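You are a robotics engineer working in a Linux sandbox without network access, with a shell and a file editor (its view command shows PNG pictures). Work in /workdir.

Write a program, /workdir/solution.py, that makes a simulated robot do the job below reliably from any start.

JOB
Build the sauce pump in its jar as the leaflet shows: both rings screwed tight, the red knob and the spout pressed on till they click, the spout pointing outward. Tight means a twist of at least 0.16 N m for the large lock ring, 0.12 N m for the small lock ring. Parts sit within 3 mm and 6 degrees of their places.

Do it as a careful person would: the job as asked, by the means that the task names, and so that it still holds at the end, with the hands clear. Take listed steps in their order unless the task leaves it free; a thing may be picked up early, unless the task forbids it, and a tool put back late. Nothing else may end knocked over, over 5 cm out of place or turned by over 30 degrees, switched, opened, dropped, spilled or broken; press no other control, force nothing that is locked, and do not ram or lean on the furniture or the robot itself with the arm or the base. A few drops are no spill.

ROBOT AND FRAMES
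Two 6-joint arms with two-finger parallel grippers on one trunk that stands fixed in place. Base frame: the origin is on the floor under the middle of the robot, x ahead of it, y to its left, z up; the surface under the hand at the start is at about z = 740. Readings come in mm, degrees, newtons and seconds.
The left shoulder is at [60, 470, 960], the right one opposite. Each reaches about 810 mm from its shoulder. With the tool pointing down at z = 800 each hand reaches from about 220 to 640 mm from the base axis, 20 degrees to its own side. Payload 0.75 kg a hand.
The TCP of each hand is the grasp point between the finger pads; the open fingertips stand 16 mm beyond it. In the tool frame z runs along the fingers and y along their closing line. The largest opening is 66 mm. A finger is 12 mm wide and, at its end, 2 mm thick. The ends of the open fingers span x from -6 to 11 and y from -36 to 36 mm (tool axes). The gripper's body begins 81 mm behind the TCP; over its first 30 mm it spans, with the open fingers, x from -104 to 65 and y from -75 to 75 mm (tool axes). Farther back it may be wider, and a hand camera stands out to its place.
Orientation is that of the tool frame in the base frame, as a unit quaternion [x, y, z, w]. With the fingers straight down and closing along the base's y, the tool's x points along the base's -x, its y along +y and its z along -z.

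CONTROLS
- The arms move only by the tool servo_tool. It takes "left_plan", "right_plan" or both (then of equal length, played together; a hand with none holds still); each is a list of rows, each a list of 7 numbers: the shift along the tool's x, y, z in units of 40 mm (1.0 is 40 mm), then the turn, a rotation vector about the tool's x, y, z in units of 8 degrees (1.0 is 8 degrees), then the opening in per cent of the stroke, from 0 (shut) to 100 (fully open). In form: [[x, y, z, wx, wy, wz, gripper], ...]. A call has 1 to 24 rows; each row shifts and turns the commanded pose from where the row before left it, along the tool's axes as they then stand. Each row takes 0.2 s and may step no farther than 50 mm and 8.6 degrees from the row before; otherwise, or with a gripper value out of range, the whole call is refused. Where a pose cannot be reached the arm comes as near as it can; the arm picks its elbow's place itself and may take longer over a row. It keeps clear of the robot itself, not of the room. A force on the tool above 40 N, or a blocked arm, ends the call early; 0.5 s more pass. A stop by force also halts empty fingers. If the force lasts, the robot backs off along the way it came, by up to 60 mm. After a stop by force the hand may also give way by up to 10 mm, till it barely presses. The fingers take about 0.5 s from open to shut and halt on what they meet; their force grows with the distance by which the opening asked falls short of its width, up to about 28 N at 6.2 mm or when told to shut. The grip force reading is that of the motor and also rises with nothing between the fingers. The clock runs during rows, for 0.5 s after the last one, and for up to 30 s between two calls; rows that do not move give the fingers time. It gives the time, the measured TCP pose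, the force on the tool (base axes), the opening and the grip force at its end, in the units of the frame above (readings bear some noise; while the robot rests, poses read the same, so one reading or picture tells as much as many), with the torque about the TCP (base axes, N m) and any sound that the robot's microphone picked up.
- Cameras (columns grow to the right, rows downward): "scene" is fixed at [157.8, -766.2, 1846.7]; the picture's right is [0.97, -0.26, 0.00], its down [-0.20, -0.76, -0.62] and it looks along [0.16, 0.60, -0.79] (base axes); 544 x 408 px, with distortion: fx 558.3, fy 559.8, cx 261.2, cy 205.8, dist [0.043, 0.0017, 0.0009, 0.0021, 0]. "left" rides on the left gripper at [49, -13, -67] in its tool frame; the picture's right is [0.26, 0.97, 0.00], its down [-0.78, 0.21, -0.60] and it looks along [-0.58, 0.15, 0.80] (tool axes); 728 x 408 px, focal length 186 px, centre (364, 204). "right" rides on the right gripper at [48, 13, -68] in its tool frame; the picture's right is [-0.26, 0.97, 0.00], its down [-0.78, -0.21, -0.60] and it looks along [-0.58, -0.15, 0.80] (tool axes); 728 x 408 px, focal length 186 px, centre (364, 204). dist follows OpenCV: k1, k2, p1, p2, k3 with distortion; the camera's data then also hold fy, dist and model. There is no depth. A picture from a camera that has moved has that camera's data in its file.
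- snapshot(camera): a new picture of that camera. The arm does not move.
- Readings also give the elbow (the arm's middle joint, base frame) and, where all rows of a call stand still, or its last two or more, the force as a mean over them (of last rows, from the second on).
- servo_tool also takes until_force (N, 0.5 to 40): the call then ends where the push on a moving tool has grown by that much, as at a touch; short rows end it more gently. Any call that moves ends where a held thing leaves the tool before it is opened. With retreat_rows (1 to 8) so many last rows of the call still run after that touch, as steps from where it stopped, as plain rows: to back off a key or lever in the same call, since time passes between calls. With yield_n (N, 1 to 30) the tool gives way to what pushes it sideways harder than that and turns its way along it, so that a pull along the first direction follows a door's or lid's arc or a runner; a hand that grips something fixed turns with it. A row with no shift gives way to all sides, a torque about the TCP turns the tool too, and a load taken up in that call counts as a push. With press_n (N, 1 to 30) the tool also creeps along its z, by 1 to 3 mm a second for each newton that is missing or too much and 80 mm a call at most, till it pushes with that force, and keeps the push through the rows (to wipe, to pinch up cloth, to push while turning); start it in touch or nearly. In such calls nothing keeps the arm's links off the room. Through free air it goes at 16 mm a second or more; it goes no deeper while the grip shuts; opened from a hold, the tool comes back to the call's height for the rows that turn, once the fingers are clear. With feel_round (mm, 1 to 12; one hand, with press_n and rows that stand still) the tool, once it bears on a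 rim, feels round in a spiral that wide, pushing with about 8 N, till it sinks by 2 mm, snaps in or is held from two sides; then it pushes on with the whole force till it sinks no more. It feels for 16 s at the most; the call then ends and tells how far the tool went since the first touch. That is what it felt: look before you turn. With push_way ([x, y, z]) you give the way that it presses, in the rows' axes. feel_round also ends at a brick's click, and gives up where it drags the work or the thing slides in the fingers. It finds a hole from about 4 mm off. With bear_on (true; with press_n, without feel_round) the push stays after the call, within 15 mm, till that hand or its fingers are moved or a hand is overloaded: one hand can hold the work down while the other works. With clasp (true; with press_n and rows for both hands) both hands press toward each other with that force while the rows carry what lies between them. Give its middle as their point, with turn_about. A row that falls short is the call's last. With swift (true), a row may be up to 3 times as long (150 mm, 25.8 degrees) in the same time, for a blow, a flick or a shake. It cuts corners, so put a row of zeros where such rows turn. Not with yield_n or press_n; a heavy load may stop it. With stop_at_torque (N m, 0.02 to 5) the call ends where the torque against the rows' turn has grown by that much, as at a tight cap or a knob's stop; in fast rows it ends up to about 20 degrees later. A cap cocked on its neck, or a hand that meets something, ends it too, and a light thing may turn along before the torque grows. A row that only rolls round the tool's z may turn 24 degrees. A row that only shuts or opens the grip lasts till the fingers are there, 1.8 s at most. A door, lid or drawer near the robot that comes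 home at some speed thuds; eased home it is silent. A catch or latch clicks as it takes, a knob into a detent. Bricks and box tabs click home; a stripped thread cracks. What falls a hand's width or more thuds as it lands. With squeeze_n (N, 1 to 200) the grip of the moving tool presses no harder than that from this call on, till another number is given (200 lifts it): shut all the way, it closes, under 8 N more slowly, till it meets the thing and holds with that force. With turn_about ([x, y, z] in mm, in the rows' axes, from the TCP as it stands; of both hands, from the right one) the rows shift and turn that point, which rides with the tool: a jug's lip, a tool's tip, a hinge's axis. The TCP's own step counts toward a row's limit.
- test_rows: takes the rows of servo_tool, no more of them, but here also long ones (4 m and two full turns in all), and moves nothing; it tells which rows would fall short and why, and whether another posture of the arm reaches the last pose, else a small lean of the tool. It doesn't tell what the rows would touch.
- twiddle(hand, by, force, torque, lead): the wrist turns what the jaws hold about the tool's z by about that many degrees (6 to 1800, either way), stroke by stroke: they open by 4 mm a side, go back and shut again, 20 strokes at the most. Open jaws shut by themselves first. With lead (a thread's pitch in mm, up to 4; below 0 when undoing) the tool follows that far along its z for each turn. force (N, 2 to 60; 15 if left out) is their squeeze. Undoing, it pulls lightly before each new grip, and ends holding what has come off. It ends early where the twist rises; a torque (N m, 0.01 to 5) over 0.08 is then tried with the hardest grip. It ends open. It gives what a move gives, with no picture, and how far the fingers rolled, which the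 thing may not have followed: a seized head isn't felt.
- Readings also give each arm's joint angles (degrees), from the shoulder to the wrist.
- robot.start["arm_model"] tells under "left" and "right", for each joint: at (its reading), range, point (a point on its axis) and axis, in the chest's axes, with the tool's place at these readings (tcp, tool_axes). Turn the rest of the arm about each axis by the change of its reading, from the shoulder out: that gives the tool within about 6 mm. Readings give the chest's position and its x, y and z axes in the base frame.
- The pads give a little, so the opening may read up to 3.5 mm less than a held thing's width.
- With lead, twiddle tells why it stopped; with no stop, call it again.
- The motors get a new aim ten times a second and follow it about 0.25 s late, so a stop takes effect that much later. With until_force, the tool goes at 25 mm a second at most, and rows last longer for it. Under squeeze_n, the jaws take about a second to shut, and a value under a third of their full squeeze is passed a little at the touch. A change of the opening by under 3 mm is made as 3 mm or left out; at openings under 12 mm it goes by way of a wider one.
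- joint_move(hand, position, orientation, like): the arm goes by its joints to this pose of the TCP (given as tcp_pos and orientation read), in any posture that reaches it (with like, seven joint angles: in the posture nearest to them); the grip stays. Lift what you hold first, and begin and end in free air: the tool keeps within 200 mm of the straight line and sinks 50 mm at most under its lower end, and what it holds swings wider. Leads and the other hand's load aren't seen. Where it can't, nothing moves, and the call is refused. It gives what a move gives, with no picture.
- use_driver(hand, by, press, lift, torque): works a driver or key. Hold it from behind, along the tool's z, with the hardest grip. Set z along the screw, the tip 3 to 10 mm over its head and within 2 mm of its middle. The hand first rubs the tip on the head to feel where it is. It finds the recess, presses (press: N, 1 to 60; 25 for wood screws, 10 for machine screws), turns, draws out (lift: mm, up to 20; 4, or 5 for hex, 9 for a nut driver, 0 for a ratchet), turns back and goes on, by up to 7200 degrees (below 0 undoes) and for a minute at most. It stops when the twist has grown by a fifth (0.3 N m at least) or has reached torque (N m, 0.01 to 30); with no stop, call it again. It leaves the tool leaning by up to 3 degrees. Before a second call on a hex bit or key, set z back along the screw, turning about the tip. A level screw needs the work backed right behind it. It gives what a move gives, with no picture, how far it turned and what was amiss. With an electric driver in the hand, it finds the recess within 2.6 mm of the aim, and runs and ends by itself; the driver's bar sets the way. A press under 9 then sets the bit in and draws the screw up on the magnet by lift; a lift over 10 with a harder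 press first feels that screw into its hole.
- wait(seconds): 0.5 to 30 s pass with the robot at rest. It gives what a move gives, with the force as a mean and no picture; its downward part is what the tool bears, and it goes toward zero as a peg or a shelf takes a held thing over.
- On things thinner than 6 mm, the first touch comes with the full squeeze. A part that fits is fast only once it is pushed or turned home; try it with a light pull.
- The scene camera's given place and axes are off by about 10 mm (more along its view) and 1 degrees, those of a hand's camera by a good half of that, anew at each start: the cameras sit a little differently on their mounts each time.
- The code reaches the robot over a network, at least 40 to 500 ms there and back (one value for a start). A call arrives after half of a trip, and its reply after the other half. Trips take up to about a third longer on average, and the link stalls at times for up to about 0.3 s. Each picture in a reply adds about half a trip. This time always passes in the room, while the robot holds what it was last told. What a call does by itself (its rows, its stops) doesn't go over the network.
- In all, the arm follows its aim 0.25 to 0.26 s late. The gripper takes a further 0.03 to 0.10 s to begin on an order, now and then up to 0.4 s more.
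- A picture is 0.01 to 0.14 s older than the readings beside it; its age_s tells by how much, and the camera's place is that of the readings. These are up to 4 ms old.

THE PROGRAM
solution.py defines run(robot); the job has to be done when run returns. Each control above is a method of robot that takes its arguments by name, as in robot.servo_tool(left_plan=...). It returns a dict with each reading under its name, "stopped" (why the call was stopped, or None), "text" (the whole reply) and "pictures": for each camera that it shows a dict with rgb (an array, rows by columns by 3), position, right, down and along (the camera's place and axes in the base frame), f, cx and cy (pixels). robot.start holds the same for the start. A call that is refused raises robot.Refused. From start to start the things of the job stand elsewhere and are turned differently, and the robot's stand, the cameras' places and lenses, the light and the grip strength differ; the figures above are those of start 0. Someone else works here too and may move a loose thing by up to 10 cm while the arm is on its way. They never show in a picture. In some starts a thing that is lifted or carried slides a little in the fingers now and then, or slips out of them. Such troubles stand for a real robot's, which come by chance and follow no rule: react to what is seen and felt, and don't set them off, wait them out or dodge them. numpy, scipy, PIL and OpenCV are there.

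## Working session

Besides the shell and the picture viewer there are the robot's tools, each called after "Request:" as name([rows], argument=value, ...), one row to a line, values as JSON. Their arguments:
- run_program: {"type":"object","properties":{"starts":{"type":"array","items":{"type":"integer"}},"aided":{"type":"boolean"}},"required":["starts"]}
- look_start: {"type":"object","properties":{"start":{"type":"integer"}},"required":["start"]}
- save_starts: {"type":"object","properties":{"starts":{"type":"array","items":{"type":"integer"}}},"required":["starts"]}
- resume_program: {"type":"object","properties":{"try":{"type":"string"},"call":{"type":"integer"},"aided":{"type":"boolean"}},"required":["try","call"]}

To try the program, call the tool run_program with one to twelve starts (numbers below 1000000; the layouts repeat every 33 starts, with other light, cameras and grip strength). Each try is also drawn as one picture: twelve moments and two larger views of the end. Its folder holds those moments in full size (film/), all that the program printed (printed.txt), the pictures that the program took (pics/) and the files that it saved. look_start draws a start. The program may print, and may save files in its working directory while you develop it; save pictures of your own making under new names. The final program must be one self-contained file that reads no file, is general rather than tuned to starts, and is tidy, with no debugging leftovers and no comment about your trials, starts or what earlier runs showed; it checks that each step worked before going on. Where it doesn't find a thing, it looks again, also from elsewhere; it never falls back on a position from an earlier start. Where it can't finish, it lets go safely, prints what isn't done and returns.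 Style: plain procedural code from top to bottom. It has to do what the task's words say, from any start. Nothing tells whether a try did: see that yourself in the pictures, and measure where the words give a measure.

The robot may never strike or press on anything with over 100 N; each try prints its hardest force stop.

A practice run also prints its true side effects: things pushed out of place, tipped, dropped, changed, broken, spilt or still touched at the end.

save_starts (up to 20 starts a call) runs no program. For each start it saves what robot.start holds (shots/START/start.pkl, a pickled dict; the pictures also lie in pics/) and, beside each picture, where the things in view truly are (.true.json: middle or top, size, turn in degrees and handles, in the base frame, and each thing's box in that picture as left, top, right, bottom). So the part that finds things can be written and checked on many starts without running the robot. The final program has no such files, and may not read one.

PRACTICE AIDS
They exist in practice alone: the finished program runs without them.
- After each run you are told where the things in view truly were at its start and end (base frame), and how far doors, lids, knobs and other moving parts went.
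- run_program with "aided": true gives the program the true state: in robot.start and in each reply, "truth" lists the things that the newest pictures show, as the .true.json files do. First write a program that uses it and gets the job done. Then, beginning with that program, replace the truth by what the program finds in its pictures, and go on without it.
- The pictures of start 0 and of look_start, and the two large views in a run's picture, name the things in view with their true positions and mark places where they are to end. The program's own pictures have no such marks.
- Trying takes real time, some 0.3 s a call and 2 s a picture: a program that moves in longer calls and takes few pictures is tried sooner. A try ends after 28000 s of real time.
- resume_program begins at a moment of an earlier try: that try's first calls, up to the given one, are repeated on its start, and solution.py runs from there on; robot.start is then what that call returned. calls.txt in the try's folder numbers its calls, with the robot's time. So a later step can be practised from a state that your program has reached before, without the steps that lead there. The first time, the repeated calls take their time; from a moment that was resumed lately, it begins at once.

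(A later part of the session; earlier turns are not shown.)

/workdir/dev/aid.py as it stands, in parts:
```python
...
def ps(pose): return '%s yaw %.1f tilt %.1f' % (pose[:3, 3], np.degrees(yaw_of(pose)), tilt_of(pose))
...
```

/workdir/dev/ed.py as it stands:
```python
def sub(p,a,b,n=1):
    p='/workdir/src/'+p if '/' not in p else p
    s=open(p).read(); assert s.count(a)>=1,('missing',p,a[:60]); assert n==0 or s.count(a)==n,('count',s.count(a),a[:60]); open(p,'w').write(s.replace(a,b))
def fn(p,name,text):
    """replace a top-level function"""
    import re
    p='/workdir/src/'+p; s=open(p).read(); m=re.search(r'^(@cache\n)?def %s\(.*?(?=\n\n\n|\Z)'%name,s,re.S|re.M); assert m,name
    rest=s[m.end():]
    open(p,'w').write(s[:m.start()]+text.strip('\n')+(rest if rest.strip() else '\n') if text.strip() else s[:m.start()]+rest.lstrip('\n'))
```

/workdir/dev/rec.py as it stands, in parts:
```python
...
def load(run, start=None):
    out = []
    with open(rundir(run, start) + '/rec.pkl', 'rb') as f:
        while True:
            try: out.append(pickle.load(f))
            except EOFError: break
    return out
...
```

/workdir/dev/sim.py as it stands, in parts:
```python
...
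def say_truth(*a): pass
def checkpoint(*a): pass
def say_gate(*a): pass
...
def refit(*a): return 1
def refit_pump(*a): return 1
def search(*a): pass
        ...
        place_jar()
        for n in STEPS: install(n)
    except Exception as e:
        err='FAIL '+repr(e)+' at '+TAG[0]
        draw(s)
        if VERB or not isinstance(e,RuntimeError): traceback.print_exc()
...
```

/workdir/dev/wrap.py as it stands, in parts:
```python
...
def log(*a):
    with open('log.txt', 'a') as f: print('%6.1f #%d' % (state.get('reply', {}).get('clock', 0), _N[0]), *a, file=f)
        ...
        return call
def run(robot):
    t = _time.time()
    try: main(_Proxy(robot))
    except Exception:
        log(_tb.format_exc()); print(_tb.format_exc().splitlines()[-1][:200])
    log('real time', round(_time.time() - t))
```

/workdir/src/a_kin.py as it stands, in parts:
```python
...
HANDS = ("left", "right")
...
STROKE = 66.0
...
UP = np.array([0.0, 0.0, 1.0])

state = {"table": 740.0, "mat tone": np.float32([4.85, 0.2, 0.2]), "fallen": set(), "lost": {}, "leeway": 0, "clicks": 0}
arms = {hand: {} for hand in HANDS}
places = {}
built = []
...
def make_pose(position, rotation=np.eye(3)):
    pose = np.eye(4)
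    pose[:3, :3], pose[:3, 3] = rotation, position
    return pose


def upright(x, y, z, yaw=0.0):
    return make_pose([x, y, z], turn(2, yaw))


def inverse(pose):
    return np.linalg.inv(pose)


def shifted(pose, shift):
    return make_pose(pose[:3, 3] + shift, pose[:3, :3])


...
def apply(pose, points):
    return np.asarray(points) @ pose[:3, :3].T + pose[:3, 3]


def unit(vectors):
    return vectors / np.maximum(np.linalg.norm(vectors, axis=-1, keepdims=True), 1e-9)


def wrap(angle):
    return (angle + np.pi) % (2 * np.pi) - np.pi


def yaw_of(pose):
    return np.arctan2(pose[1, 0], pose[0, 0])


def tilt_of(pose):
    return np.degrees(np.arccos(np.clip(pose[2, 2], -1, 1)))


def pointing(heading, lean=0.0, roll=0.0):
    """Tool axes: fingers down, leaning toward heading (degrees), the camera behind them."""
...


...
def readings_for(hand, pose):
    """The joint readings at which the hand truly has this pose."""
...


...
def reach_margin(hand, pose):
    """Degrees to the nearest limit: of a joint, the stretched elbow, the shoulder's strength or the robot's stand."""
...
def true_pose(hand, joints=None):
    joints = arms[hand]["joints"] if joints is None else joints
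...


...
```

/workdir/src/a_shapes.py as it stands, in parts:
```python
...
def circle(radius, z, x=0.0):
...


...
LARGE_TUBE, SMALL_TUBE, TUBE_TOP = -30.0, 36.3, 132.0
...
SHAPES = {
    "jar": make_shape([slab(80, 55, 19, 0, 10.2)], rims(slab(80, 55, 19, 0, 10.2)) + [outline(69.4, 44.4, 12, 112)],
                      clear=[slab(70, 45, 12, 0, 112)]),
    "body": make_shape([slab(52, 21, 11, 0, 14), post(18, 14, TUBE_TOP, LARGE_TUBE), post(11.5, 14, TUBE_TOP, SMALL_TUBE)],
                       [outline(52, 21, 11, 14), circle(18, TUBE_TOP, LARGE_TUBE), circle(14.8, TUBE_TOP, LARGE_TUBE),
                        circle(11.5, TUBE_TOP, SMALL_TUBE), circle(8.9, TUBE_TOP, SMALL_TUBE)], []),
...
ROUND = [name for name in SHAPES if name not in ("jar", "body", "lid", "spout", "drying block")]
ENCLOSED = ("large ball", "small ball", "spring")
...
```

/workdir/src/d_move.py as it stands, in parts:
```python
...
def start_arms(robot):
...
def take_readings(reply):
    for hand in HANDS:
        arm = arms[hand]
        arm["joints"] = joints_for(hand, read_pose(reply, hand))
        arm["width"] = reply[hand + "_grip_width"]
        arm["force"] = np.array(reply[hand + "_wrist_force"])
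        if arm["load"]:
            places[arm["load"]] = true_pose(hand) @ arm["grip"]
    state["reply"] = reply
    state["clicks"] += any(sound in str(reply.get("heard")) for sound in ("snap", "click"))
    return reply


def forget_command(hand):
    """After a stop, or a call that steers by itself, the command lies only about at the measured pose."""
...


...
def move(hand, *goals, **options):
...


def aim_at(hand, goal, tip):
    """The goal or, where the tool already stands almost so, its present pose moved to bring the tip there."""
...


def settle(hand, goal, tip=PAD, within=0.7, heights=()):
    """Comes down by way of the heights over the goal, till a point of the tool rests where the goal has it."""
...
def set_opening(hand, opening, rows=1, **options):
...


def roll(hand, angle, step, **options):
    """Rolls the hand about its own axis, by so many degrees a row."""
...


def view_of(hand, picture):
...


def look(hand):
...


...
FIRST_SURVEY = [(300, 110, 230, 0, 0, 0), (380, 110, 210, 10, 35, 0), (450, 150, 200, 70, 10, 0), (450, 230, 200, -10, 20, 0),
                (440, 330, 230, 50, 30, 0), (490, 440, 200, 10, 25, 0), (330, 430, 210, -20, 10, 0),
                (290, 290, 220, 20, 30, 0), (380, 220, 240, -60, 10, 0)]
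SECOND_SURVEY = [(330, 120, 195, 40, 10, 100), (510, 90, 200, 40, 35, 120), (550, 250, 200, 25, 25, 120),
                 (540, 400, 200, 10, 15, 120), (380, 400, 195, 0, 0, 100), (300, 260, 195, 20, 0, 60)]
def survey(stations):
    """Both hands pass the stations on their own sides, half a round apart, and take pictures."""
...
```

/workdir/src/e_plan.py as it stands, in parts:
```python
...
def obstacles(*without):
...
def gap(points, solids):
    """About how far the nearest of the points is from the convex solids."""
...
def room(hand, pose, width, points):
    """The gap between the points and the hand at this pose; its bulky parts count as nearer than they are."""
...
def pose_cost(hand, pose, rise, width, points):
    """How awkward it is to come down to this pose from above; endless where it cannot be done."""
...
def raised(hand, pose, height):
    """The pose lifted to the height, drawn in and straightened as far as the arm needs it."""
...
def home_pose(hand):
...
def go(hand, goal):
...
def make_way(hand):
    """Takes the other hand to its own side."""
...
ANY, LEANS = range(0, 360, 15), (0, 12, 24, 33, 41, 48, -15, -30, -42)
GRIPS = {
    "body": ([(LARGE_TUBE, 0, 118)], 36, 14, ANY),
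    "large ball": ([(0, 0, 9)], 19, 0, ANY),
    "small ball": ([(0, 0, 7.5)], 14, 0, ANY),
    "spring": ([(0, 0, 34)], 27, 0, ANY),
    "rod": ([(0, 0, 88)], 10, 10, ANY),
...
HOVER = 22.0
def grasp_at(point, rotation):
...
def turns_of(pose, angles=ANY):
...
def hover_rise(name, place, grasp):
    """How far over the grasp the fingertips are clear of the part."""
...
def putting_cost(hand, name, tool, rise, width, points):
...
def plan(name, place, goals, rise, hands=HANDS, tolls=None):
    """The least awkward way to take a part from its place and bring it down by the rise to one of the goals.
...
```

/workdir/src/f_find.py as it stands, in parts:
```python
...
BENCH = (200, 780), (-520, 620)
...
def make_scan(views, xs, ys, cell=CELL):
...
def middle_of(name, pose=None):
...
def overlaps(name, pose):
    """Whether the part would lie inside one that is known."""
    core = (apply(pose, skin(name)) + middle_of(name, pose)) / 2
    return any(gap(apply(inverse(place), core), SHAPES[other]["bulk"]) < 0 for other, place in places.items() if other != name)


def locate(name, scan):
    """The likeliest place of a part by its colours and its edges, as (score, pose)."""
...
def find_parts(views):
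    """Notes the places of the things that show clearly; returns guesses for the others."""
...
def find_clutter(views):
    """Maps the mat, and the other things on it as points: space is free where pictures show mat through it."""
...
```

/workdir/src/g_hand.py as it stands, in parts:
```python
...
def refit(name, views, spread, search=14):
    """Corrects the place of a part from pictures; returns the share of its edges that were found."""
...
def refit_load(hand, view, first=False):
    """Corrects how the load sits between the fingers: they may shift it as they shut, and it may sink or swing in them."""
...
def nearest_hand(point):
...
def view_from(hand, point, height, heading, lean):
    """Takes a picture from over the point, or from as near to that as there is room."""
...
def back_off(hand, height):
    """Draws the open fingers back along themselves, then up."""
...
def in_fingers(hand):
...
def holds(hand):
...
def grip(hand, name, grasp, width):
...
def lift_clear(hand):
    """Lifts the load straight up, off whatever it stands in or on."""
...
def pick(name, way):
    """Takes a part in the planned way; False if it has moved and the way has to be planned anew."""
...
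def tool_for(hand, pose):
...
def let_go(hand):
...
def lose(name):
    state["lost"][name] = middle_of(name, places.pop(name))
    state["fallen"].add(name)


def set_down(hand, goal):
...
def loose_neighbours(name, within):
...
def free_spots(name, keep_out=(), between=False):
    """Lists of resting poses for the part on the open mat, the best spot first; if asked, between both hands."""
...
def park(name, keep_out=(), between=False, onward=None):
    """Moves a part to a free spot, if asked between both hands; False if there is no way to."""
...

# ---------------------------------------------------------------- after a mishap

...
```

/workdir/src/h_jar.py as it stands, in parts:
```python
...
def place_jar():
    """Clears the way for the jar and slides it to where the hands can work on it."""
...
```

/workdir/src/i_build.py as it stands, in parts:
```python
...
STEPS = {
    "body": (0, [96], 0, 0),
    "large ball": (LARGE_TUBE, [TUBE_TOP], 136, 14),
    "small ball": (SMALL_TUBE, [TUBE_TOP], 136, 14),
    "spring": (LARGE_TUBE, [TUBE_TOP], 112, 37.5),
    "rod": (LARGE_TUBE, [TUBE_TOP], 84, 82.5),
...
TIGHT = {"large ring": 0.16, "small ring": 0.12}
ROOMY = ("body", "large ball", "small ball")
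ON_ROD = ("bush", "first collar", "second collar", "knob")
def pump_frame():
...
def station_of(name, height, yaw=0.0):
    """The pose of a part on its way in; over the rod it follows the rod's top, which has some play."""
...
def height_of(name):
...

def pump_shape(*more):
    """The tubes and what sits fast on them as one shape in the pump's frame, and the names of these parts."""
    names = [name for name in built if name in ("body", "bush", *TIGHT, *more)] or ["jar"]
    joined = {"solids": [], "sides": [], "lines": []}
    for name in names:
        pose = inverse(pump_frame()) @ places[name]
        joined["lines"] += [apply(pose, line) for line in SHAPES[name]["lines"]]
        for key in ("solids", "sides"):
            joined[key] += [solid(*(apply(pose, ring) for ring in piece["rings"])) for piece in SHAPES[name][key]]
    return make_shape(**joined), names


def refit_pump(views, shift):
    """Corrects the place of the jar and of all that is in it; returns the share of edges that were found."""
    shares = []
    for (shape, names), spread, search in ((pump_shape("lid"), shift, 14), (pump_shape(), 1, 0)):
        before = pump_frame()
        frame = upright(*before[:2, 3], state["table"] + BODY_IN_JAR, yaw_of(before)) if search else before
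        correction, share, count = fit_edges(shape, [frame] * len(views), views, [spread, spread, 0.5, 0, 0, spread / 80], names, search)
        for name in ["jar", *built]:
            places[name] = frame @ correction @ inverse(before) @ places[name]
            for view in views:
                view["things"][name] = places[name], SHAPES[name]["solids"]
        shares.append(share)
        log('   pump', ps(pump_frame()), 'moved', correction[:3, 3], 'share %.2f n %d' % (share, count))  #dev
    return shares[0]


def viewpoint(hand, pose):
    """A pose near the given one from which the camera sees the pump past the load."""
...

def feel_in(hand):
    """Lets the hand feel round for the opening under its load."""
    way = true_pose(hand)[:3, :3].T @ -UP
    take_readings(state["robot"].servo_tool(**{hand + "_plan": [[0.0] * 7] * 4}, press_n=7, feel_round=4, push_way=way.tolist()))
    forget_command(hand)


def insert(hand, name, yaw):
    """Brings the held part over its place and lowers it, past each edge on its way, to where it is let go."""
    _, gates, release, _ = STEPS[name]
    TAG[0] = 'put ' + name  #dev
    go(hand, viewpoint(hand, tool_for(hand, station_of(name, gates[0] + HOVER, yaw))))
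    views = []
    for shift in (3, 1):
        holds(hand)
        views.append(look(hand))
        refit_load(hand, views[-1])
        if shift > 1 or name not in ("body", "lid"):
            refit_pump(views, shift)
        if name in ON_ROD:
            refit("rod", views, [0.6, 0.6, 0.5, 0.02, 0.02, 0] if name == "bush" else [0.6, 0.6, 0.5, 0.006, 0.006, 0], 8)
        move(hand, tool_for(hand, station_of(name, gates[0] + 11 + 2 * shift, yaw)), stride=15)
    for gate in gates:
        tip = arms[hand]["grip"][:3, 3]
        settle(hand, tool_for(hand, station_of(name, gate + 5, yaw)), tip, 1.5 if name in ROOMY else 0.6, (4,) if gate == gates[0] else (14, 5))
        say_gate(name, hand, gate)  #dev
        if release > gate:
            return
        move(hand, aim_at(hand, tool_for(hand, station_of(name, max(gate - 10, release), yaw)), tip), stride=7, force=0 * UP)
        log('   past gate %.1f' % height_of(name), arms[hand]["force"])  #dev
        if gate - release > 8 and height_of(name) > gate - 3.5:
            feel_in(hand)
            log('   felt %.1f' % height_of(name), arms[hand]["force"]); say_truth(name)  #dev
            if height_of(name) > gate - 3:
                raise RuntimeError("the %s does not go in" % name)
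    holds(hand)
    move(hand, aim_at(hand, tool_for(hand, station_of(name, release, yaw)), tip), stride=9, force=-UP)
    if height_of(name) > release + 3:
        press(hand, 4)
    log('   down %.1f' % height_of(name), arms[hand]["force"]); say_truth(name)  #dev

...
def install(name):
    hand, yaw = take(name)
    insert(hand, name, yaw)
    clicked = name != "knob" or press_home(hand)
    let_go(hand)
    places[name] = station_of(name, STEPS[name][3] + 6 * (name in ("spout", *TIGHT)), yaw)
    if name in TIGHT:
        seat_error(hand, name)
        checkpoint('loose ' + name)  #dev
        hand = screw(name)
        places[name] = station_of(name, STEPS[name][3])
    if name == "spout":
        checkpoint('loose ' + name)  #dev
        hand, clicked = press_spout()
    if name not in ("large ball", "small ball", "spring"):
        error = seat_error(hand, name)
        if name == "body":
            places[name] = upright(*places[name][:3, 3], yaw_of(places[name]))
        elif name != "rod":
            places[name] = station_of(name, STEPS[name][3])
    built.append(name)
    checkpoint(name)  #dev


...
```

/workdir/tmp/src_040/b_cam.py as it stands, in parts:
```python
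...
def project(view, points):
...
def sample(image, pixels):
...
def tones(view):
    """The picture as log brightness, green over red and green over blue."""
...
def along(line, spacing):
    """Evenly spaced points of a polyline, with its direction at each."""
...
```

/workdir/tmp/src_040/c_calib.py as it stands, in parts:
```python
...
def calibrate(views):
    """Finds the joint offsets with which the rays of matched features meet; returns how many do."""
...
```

```bash
cd /workdir/dev; cp -r ../src ../tmp/src_041; python3 - <<'EOF'
from ed import *
I='i_build.py'; G='g_hand.py'
sub('a_kin.py','''state = {"table": 740.0, "mat tone": np.float32([4.85, 0.2, 0.2]), "fallen": set(), "lost": {}, "leeway": 0, "clicks": 0}''',
 '''state = {"table": 740.0, "mat tone": np.float32([4.85, 0.2, 0.2]), "fallen": set(), "lost": {}, "clicked": set(), "leeway": 0}''')
sub('d_move.py','''            places[arm["load"]] = true_pose(hand) @ arm["grip"]
    state["reply"] = reply
    state["clicks"] += any(sound in str(reply.get("heard")) for sound in ("snap", "click"))
''','''            places[arm["load"]] = true_pose(hand) @ arm["grip"]
            if any(sound in str(reply.get("heard")) for sound in ("snap", "click")):
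                state["clicked"].add(arm["load"])
    state["reply"] = reply
''')
sub('f_find.py','''    return any(gap(apply(inverse(place), core), SHAPES[other]["bulk"]) < 0 for other, place in places.items() if other != name)''',
'''    others = [other for other in places if other != name and not (name == "jar" and other in built)]
    return any(gap(apply(inverse(places[other]), core), SHAPES[other]["bulk"]) < 0 for other in others)''')
fn(G,'search','''def views_round(point, height):
    """Pictures of a point from several sides."""
    hand = nearest_hand(point)
    outward = unit((point - arms[hand]["shoulder"]) * [1, 1, 0])
    heading = np.degrees(np.arctan2(outward[1], outward[0]))
    make_way(hand)
    return [view_from(hand, point - back * outward + aside * np.cross(UP, outward), height, heading + swing, 15)
            for back, aside, swing in ((110, 0, 0), (50, 70, -35), (50, -70, 35), (0, 0, 0))]


def search(name, last, height=165):
    """Finds a thing that is not where it was thought to be: close to that point at first, then all over the bench."""
    TAG[0] = 'search ' + name; log('SEARCH', name, last)  #dev
    views = views_round(last, height)
    score, pose = locate(name, make_scan(views, last[0] + [-140, 140], last[1] + [-140, 140]))
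    log('   found', score, ps(pose)); say_truth(name)  #dev
    if score < 0.17:
        for hand, side in zip(HANDS, (1, -1)):
            make_way(hand)
            views += [view_from(hand, [x, side * y], max(z, height), -side * heading, lean) for x, y, z, heading, lean, _ in FIRST_SURVEY]
        score, pose = locate(name, make_scan(views, *BENCH))
        log('   found', score, ps(pose)); say_truth(name)  #dev
    if score < 0.1:
        raise RuntimeError("the %s is not to be seen" % name)
    if name != "spout" and tilt_of(pose) < 8 and abs(pose[2, 3] - state["table"]) < 3:
        pose = upright(*pose[:2, 3], state["table"], yaw_of(pose))
        state["fallen"].discard(name)
    places[name] = pose
''')
s=open('/workdir/src/'+G).read(); open('/workdir/src/'+G,'w').write(s[:s.index('# ---------------------------------------------------------------- after a mishap')])
sub(I,'''"large ball": (LARGE_TUBE, [TUBE_TOP], 136, 14),
    "small ball": (SMALL_TUBE, [TUBE_TOP], 136, 14),''','''"large ball": (LARGE_TUBE, [TUBE_TOP], 136, 15.5),
    "small ball": (SMALL_TUBE, [TUBE_TOP], 136, 85),''')
sub(I,'''ROOMY = (''','''# Where the parts that click are gripped to be pressed on: the height on the part and the headings of the hand.
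PRESSED = {"spout": (26, (0, 180)), "knob": (10, range(0, 360, 30))}
ROOMY = (''')
s=open('/workdir/src/'+I).read(); s=s[:s.index('def feel_in(hand)')]
s+='''def feel_in(hand):
    """Lets the hand feel round for the opening under its load."""
    way = true_pose(hand)[:3, :3].T @ -UP
    take_readings(state["robot"].servo_tool(**{hand + "_plan": [[0.0] * 7] * 4}, press_n=7, feel_round=4, push_way=way.tolist()))
    forget_command(hand)


def take_aim(hand, name, yaw):
    """Brings the held part over its place, while the camera checks how it is held and where the pump stands."""
    gate, views = STEPS[name][1][0], []
    go(hand, viewpoint(hand, tool_for(hand, station_of(name, gate + HOVER, yaw))))
    for shift in (3, 1):
        holds(hand)
        views.append(look(hand))
        refit_load(hand, views[-1])
        if (shift > 1 or name != "lid") and refit_pump(views, shift) < (0.13 if built else 0.33):
            state["lost"]["jar"] = middle_of("jar")
            raise RuntimeError("the jar is not where it was")
        if name in ON_ROD:
            refit("rod", views, [0.6, 0.6, 0.5, 0.02, 0.02, 0] if name == "bush" else [0.6, 0.6, 0.5, 0.006, 0.006, 0], 8)
        move(hand, tool_for(hand, station_of(name, gate + 11 + 2 * shift, yaw)), stride=15)


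def insert(hand, name, yaw):
    """Lowers the held part, past each edge on its way, to where it is let go; False if it sticks."""
    _, gates, release, _ = STEPS[name]
    TAG[0] = 'put ' + name  #dev
    take_aim(hand, name, yaw)
    tip = arms[hand]["grip"][:3, 3]
    for gate in gates:
        settle(hand, tool_for(hand, station_of(name, gate + 5, yaw)), tip, 1.5 if name in ROOMY else 0.6, (4,) if gate == gates[0] else (14, 5))
        say_gate(name, hand, gate)  #dev
        holds(hand)
        if release > gate:
            return True
        move(hand, aim_at(hand, tool_for(hand, station_of(name, max(gate - 10, release), yaw)), tip), stride=7, force=0 * UP)
        log('   past gate %.1f' % height_of(name), arms[hand]["force"])  #dev
        if gate - release > 8 and height_of(name) > gate - 3.5:
            feel_in(hand)
            log('   felt %.1f' % height_of(name), arms[hand]["force"]); say_truth(name)  #dev
            if height_of(name) > gate - 3:
                return False
    if name == "lid":
        return work_in(hand)
    for force in (1, 4):
        move(hand, aim_at(hand, tool_for(hand, station_of(name, release, yaw)), tip), stride=9, force=-force * UP)
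        log('   down %.1f' % height_of(name), arms[hand]["force"]); say_truth(name)  #dev
        if height_of(name) < release + 3:
            return True
    return name in PRESSED or height_of(name) < release + 6


def work_in(hand):
    """Stirs the lid round on the jar's rim, with a light push, till its lip is in all round."""
    seat = STEPS["lid"][3]
    for attempt in range(4):
        if attempt % 2:
            feel_in(hand)
        else:
            middle, angles = station_of("lid", height_of("lid")), np.arange(1, 21) * np.pi / 5
            sizes = np.minimum(np.minimum(angles, angles[-1] - angles) / 1.9, 1)
            move(hand, *(tool_for(hand, middle @ upright(5 * size * np.cos(angle), 5 * size * np.sin(angle), 0, 0.07 * size * np.sin(1.5 * angle)))
                         for size, angle in zip(sizes, angles)), stride=10, force=np.array([0.01, 0, -4]))
        move(hand, aim_at(hand, tool_for(hand, station_of("lid", seat)), arms[hand]["grip"][:3, 3]), stride=7, force=-3 * UP)
        log('   worked %.1f' % height_of("lid"), arms[hand]["force"]); say_truth("lid")  #dev
        if height_of("lid") < seat + 2:
            return True
    return height_of("lid") < seat + 4


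def press_home(hand):
    """Pushes the held part down, harder and harder, till it clicks."""
    start, name = true_pose(hand), arms[hand]["load"]
    for force in (6, 12, 16, 20, 23, 26, 29):
        if name in state["clicked"] or move(hand, shifted(start, (true_pose(hand) - start)[2, 3] * UP), force=-force * UP):
            break
        log('   pushed', force, state["reply"].get("heard"), height_of(name), arms[hand]["force"])  #dev
    move(hand, shifted(start, (true_pose(hand) - start)[2, 3] * UP), force=0 * UP)


# ---------------------------------------------------------------- checking each step

def seat_of(name, yaw=0.0):
    """Where a part should be by now: the rings and the spout rest higher till they are made fast."""
    return station_of(name, STEPS[name][3] + 6 * (name in ("spout", *TIGHT) and name not in built), yaw)


def sits(name, slack=6.5):
    """Whether the part, as it was last seen, is in its place and no higher than by the slack."""
    off = places[name][:3, 3] - seat_of(name)[:3, 3]
    return np.hypot(*off[:2]) < 6 and -6.5 < off[2] < (2.8 if name == "lid" else slack) and tilt_of(places[name]) < 8


def two_views(hand):
    """Pictures from where the hand has drawn back to, and from a little farther on."""
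    views, pose = [look(hand)], true_pose(hand)
    move(hand, raised(hand, shifted(pose, 45 * unit(np.cross(pose[:3, 1], UP))), pose[2, 3] + 10))
    return views + [look(hand)]


def seen_on_pump(name, views):
    """Corrects the place of a part on the pump; False if it does not show there."""
    refit_pump(views, 2)
    spread = [0.7, 0.7, 4, 0.015, 0.015, 0 if name in ROUND else 0.01 if name == "lid" else 0.06]
    share = refit(name, views, [2, 2, 3, 0.02, 0.02, 0.03] if name == "body" else spread)
    log('   SEAT', name, '%.1f' % (places[name][2, 3] - seat_of(name)[2, 3]), 'tilt %.1f' % tilt_of(places[name]), 'share %.2f' % share, 'yaw %.1f' % np.degrees(wrap(yaw_of(places[name]) - yaw_of(pump_frame())))); say_truth(name, 'jar', 'body')  #dev
    return share > 0.24


def seen_inside(name):
    """Looks straight down a tube, where a ball or the spring shows much darker than the rim."""
    top, points = station_of(name, TUBE_TOP)[:3, 3], obstacles()
    hand = nearest_hand(top)
    eye = arms[hand]["mount"][:3, 3]
    pose = min((make_pose(top + 112 * UP - rotation @ eye, rotation) for rotation in map(pointing, ANY)),
               key=lambda pose: pose_cost(hand, pose, 0, arms[hand]["width"], points))
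    TAG[0] = 'peek ' + name  #dev
    make_way(hand)
    go(hand, pose)
    settle(hand, pose, eye, 2)
    view = look(hand)
    refit_pump([view], 2)
    rim = apply(station_of(name, TUBE_TOP), circle(16.4 if STEPS[name][0] == LARGE_TUBE else 10.2, 0))
    rim, inside = (sample(tones(view), project(view, points)[None])[0, :, 0]
                   for points in (rim, apply(seat_of(name), SHAPES[name]["corners"] * [0.85, 0.85, 0.8])))
    log('   INSIDE', name, np.percentile(inside, [25, 50]) - np.median(rim)); say_truth(name)  #dev
    return np.percentile(inside, 25) < np.median(rim) - 1.1


# ---------------------------------------------------------------- the steps

def make_reachable(name, onward):
    """Moves a part, or what stands in its way, so that it can be taken better; False if nothing can be moved."""
    log('RELAY', name)  #dev
    return (any(park(name, between=between, onward=onward) for between in (name in ROUND, name not in ROUND))
            or park(name, between=True) or any(map(park, loose_neighbours(name, 38))) or park(name))


def take(name):
    """Picks a part up so that it can go to its place, by way of free spots if need be; returns the hand and its yaw there."""
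    _, gates, release, _ = STEPS[name]
    angles = ANY if name in ROUND else {"body": (0, 180), "lid": (0,), "spout": range(-75, 76, 15)}[name]
    state["leeway"] = 0
    for _ in range(8):
        onward = turns_of(station_of(name, release), angles), gates[0] - release
        way = plan(name, places[name], *onward)
        if way["cost"] < np.inf:
            if pick(name, way):
                return way["hand"], yaw_of(way["goal"]) - yaw_of(pump_frame())
        elif not make_reachable(name, onward):
            if state["leeway"]:
                break
            state["leeway"] = 4
    raise RuntimeError("the %s cannot be picked up" % name)


def place(name):
    """Takes a part and leaves it in its place on the pump."""
    if not built:
        place_jar()
    if not sits(name):
        hand, yaw = take(name)
        if not insert(hand, name, yaw):
            lift_clear(hand)
            if not insert(hand, name, yaw):
                raise RuntimeError("the %s does not go in" % name)
        if name == "knob":
            press_home(hand)
        let_go(hand)
        places[name] = seat_of(name, yaw)
        if not (seen_inside(name) if name in ENCLOSED else seen_on_pump(name, two_views(hand))):
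            lose(name)
            raise RuntimeError("the %s does not show in its place" % name)
    if not sits(name):
        raise RuntimeError("the %s does not sit right" % name)
    if name == "body":
        places[name] = upright(*places[name][:3, 3], yaw_of(places[name]))
    elif name not in ("rod", "spout"):
        places[name] = seat_of(name)
    built.append(name)


def free_arc(hand, name, point, opening):
    """The hand upright over the point at the start of its widest free turn, and that turn in degrees."""
    points, start = obstacles(name, "body"), make_pose(point, pointing(0))
    start = start @ upright(0, 0, 0, np.radians(-160) - readings_for(hand, start)[5])
    best, run = (start, 0), 0
    for angle in range(0, 321, 10):
        pose = start @ upright(0, 0, 0, np.radians(angle))
        run = run + 10 if reach_margin(hand, shifted(pose, 30 * UP)) > 0 and room(hand, pose, opening, points) > -3 else 0
        best = max(best, (pose @ upright(0, 0, 0, np.radians(10 - run)), run - 10), key=lambda found: found[1])
    return best


def stroke(hand, name, arc):
    """Turns a ring by up to the arc and rolls back open; returns how far it turned and whether it took the full twist."""
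    before = arms[hand]["joints"][5]
    if abs(set_opening(hand, 0, squeeze_n=20) - GRIPS[name][1]) > 5:
        raise RuntimeError("the %s is not between the fingers" % name)
    rest = state["reply"][hand + "_moment"][2]  #dev
    stopped = roll(hand, arc, 16, stop_at_torque=1.4 * TIGHT[name])
    log('   stroke %.0f' % np.degrees(arms[hand]["joints"][5] - before), stopped, 'moment', rest, state["reply"][hand + "_moment"], arms[hand]["force"], arms[hand]["width"]); say_truth(name, 'jar')  #dev
    tight = False
    for _ in range(8 if stopped else 0):
        roll(hand, 1.5, 1)
        log('   more %.1f' % np.degrees(arms[hand]["joints"][5] - before), state["reply"][hand + "_moment"])  #dev
        tight = state["reply"][hand + "_moment"][2] > TIGHT[name] + 0.14
        if tight:
            break
    turned = np.degrees(arms[hand]["joints"][5] - before)
    set_opening(hand, GRIPS[name][1] + 10)
    roll(hand, -turned, 23)
    return turned, tight


def screw(name):
    """Turns a ring down stroke by stroke until it takes well over the twist that counts as tight."""
    opening, height, rise = {"large ring": (57, 142, 85), "small ring": (43, 133, 45)}[name]
    hand = nearest_hand(places[name][:3, 3])
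    start, arc = free_arc(hand, name, station_of(name, height)[:3, 3], opening)
    TAG[0] = 'screw ' + name; log('SCREW', name, hand, arc)  #dev
    if arc < 40:
        raise RuntimeError("there is no room to turn the %s" % name)
    make_way(hand)
    arms[hand]["opening"] = opening
    go(hand, raised(hand, start, start[2, 3] + rise))
    move(hand, shifted(start, 35 * UP), stride=15)
    refit_pump([look(hand)], 2)
    start[:3, 3] = station_of(name, height)[:3, 3]
    total, stops = 0, 0
    for count in range(1700 // arc + 2):
        settle(hand, start, 0 * UP, 1.3, () if count else (20, 6))
        turned, tight = stroke(hand, name, arc)
        total, stops = total + turned, stops + 1 if tight else 0
        # A stop that comes before the thread can have ended is tried once more.
        if stops > (total < 900):
            break
    back_off(hand, rise)
    places[name] = seat_of(name)
    log('   total %.0f' % total)  #dev
    down = seen_on_pump(name, two_views(hand)) and sits(name, 4.7)
    places[name] = seat_of(name)
    if not stops or not (down or total > 900):
        raise RuntimeError("the %s does not get tight" % name)


def press_on(name):
    """Takes the loose spout or knob from above, turns it the right way and presses it on."""
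    (height, headings), width = PRESSED[name], GRIPS[name][1]
    goal, points, ways = station_of(name, height_of(name), 0 if name == "spout" else yaw_of(places[name]) - yaw_of(pump_frame())), obstacles(name), []
    for hand in HANDS:
        for heading, lean in [(heading, lean) for heading in headings for lean in (0, 12, -12, 24, -24)]:
            grasp = grasp_at([0, 0, height], pointing(heading, lean))
            cost = sum(pose_cost(hand, pose @ grasp, hover_rise(name, pose, grasp) - 8, width + 14, points) for pose in (places[name], goal))
            ways.append((cost + abs(lean) / 5, hand, grasp))
    cost, hand, grasp = min(ways, key=lambda way: way[0])
    TAG[0] = 'press ' + name; log('PRESS', name, hand, cost, ps(goal @ grasp))  #dev
    if cost == np.inf:
        state["leeway"] += 2
        raise RuntimeError("the %s cannot be taken from above" % name)
    make_way(hand)
    rise, arms[hand]["opening"] = hover_rise(name, goal, grasp) - 6, min(width + 27, STROKE)
    go(hand, shifted(places[name] @ grasp, rise * UP))
    views = [look(hand)]
    refit_pump(views, 2)
    refit(name, views, [1, 1, 1.5, 0.03, 0.03, 0.06 * (name == "spout")])
    settle(hand, places[name] @ grasp, within=0.8, heights=(0.65 * rise, 0.33 * rise, 5))
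    grip(hand, name, grasp, width)
    refit_load(hand, look(hand))
    if name == "spout":
        move(hand, tool_for(hand, station_of(name, height_of(name))), stride=8, force=-2 * UP)
    press_home(hand)
    let_go(hand)
    places[name] = seat_of(name, yaw_of(places[name]) - yaw_of(pump_frame()))
    seen = seen_on_pump(name, two_views(hand))
    if name not in state["clicked"]:
        raise RuntimeError("the %s has not clicked" % name)
    if name == "spout" and seen and abs(wrap(yaw_of(places[name]) - yaw_of(pump_frame()))) > np.radians(4.5):
        raise RuntimeError("the spout does not point outward")


# ---------------------------------------------------------------- after a mishap

def put_aside(hand):
    """Sets the load down on a free spot, as it is held."""
    name, points = arms[hand]["load"], obstacles()
    for poses in islice(free_spots(name), 40):
        costs = [putting_cost(hand, name, tool_for(hand, pose), 4, arms[hand]["span"], points) for pose in poses]
        if min(costs) < np.inf:
            return set_down(hand, poses[np.argmin(costs)])
    raise RuntimeError("there is no place to set the %s down" % name)


def free_hands():
    """Sets down what the hands still hold, and draws them back."""
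    for hand in HANDS:
        arm, name = arms[hand], arms[hand]["load"]
        if name and name not in built:
            set_opening(hand, 0)
            if in_fingers(hand):
                lift_clear(hand)
                refit_load(hand, look(hand))
                put_aside(hand)
            else:
                lose(name)
        arm["load"] = None
        if not arm["opening"]:
            set_opening(hand, arm["width"] + 11, rows=2)
        if room(hand, true_pose(hand), arm["width"], obstacles()) < 20 or true_pose(hand)[2, 3] < state["table"] + 150:
            back_off(hand, 70)


def find_jar_again(last):
    """Finds the jar after it has been moved; what is in it has gone along."""
    before, height = places["jar"], 260 if built else 165
    if refit_pump(views_round(last, height), 3) < (0.27 if built else 0.42):
        before = places["jar"]
        search("jar", last, height)
        if np.cos(yaw_of(places["jar"]) - yaw_of(before)) < 0:
            places["jar"] = places["jar"] @ upright(0, 0, 0, np.pi)
        for name in built:
            places[name] = places["jar"] @ inverse(before) @ places[name]


def find_again(name, last):
    """Finds a part that has gone astray; if it was over its place, it may have dropped into it."""
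    if "jar" in places and name == list(STEPS)[len(built)] and np.linalg.norm((seat_of(name)[:3, 3] - last)[:2]) < 50:
        for yaw in {"body": (0, np.pi), "spout": np.radians([0, 25, -25, 50, -50, 75, -75])}.get(name, [0]):
            places[name] = seat_of(name, yaw)
            views = [] if name in ENCLOSED else views if yaw else views_round(last, 165)
            if (seen_on_pump(name, views) if views else seen_inside(name)) and sits(name, 12):
                return
        del places[name]
    search(name, last)


def persist(step, *arguments):
    """Does a step; after a mishap it frees the hands, finds what has gone astray and starts the step over."""
    for attempt in range(6):
        try:
            if attempt:
                free_hands()
            for name, last in list(state["lost"].items()):
                if name == "jar" and name in places:
                    find_jar_again(last)
                else:
                    find_again(name, last)
                del state["lost"][name]
            return step(*arguments)
        except (RuntimeError, state["robot"].Refused) as trouble:
            print(trouble)
            log('TROUBLE', trouble)  #dev
    raise RuntimeError("too many mishaps")


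# ---------------------------------------------------------------- the job

def look_round(robot):
    """Calibrates the hand cameras and finds the parts, the mat and what else stands on it."""
    start_arms(robot)
    views = [view_of(hand, robot.start["pictures"][hand]) for hand in HANDS] + survey(FIRST_SURVEY)
    if calibrate(views) < 600:
        views += survey(FIRST_SURVEY[::-1])
        calibrate(views)
    views += survey(SECOND_SURVEY)
    guesses = find_parts(views)
    state["table"] = np.median([pose[2, 3] for name, pose in places.items() if name != "spout"])
    find_clutter(views)
    state["lost"] = {name: middle_of(name, pose) for name, pose in guesses.items() if name != "drying block"}
    if state["lost"]:
        persist(find_clutter, views)
    for name in places: log('FOUND', name, ps(places[name])); say_truth(name)  #dev
    checkpoint('survey')  #dev


def run(robot):
    to_do = list(STEPS)
    try:
        look_round(robot)
        for name in STEPS:
            persist(place, name)
            if name in TIGHT:
                persist(screw, name)
            if name in PRESSED and (name == "spout" or name not in state["clicked"]):
                persist(press_on, name)
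            to_do.remove(name)
            checkpoint(name)  #dev
    except Exception as trouble:
        log(_tb.format_exc())  #dev
        print("Stopped (%s). Not fitted: %s." % (trouble, ", ".join(to_do)))
        with suppress(Exception):
            persist(state["lost"].clear)
    for hand in HANDS:
        with suppress(Exception):
            go(hand, home_pose(hand))
    if not to_do:
        print("The pump is built.")
'''
open('/workdir/src/'+I,'w').write(s)
EOF
cd /workdir; python3 - <<'EOF'
import re
s=open('/workdir/dev/wrap.py').read()
s=s.replace("def run(robot):","main = run\ndef run(robot):")
open('/workdir/dev/wrap.py','w').write(s)
open('/workdir/dev/e18.py','w').write('')
EOF
grep -n "press(" src/*.py
```

```text
src/d_move.py:47:        with suppress(state["robot"].Refused):
src/i_build.py:477:        with suppress(Exception):
src/i_build.py:480:        with suppress(Exception):
```

```bash
cd /workdir/dev; python3 - <<'EOF'
from ed import *
I='i_build.py'; G='g_hand.py'
sub(G,'''state["lost"][name] = middle_of(name, places.pop(name))''','''state["lost"][name] = places.pop(name)''')
sub(I,'''def pump_shape(''','''def yaw_on_pump(pose):
    return wrap(yaw_of(pose) - yaw_of(pump_frame()))


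def pump_shape(''')
sub(I,'yaw_of(way["goal"]) - yaw_of(pump_frame())','yaw_on_pump(way["goal"])')
sub(I,'''returns the share of edges that were found."""
    shares = []''','''returns the share of its edges that were found, and their number."""
    found = []''')
sub(I,'shares.append(share)','found.append((share, count))')
sub(I,'return shares[0]','return found[0]')
sub(I,'''        if (shift > 1 or name != "lid") and refit_pump(views, shift) < (0.13 if built else 0.33):
            state["lost"]["jar"] = middle_of("jar")
            raise RuntimeError("the jar is not where it was")
''','''        if shift > 1 or name != "lid":
            share, count = refit_pump(views, shift)
            if count > 30 and share < (0.13 if built else 0.33):
                state["lost"]["jar"] = places["jar"]
                raise RuntimeError("the jar is not where it was")
''')
fn(I,'sits','''def sits(name, slack):
    """Whether the part, as it was last seen, is in its place and no higher than by the slack."""
    off = places[name][:3, 3] - seat_of(name)[:3, 3]
    return np.hypot(*off[:2]) < 6 and -6.5 < off[2] < slack and tilt_of(places[name]) < 8
''')
fn(I,'seen_on_pump','''def seen_on_pump(name, views):
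    """Corrects the place of a part on the pump; False if it does not show there."""
    refit_pump(views, 2)
    before, spread = places[name], [0.7, 0.7, 4, 0.015, 0.015, 0 if name in ROUND else 0.01 if name == "lid" else 0.06]
    share = refit(name, views, [2, 2, 3, 0.02, 0.02, 0.03] if name == "body" else spread)
    log('   SEAT', name, '%.1f' % (places[name][2, 3] - seat_of(name)[2, 3]), 'tilt %.1f' % tilt_of(places[name]), 'share %.2f' % share, 'yaw %.1f' % np.degrees(yaw_on_pump(places[name]))); say_truth(name, 'jar', 'body')  #dev
    if share < 0.24:
        places[name] = before
    return share >= 0.24
''')
sub(I,'''    if not built:
        place_jar()
    if not sits(name):''','''    slack = 2.8 if name == "lid" else 6.5
    if not built:
        place_jar()
    if not sits(name, slack):''')
sub(I,'''    if not sits(name):
        raise''','''    if not sits(name, slack):
        raise''')
sub(I,'''    elif name not in ("rod", "spout"):
        places[name] = seat_of(name)''','''    elif name != "rod":
        places[name] = seat_of(name, yaw_on_pump(places[name]))''')
sub(I,'if stops > (total < 900):','if stops >= (2 if total < 900 else 1):')
sub(I,'''0 if name == "spout" else yaw_of(places[name]) - yaw_of(pump_frame())), obstacles(name), []''','''0 if name == "spout" else yaw_on_pump(places[name])), obstacles(name), []''')
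sub(I,'''seat_of(name, yaw_of(places[name]) - yaw_of(pump_frame()))
    seen = seen_on_pump(name, two_views(hand))''','''seat_of(name, yaw_on_pump(places[name]))
    seen_on_pump(name, two_views(hand))''')
sub(I,'''and seen and abs(wrap(yaw_of(places[name]) - yaw_of(pump_frame()))) >''','''and abs(yaw_on_pump(places[name])) >''')
fn(I,'find_jar_again','''def find_jar_again():
    """Finds the jar after it has been moved; what is in it has gone along."""
    height = 260 if built else 165
    if refit_pump(views_round(middle_of("jar"), height), 3)[0] < (0.27 if built else 0.42):
        before = places["jar"]
        search("jar", middle_of("jar"), height)
        if np.cos(yaw_of(places["jar"]) - yaw_of(before)) < 0:
            places["jar"] = places["jar"] @ upright(0, 0, 0, np.pi)
        for name in built:
            places[name] = places["jar"] @ inverse(before) @ places[name]
''')
fn(I,'find_again','''def find_again(name, last):
    """Finds a thing that has gone astray; a part that was last over its place may have dropped into it."""
    if name in places:
        return find_jar_again()
    if "jar" in places and name == list(STEPS)[len(built)] and np.linalg.norm((seat_of(name) - last)[:2, 3]) < 50:
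        places[name] = seat_of(name, yaw_on_pump(last))
        if (seen_inside(name) if name in ENCLOSED else seen_on_pump(name, views_round(middle_of(name), 165))) and sits(name, 12):
            return
        del places[name]
    search(name, middle_of(name, last))
''')
sub(I,'''                if name == "jar" and name in places:
                    find_jar_again(last)
                else:
                    find_again(name, last)
''','''                find_again(name, last)
''')
sub(I,'''{name: middle_of(name, pose) for name, pose in guesses''','''{name: pose for name, pose in guesses''')
sub(I,'''        with suppress(Exception):
            persist(state["lost"].clear)
''','''        for _ in range(2):
            with suppress(Exception):
                free_hands()
''')
s=open('sim.py').read()
s=s.replace("def refit_pump(*a): return 1","def refit_pump(*a): return 1,100\ndef seen_inside(n): return True\ndef in_fingers(h): return True\ndef stroke(h,n,a): return 1000,True\ndef press_home(h): state['clicked'].add(arms[h]['load'])")
s=s.replace("""        place_jar()
        for n in STEPS: install(n)""","""        for n in STEPS:
            place(n)
            if n in TIGHT: screw(n)
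            if n=='spout': press_on(n)""")
open('sim.py','w').write(s)
EOF
cd /workdir; timeout 200 python3 dev/sim.py 99 | cut -c1-300; dev/build.sh dev/e18.py; python3 -m pyflakes solution.py 2>/dev/null | head
```

```text
99 18s [327.  61.] parks [] relays [] arcs [320, 240] hard [] 
```

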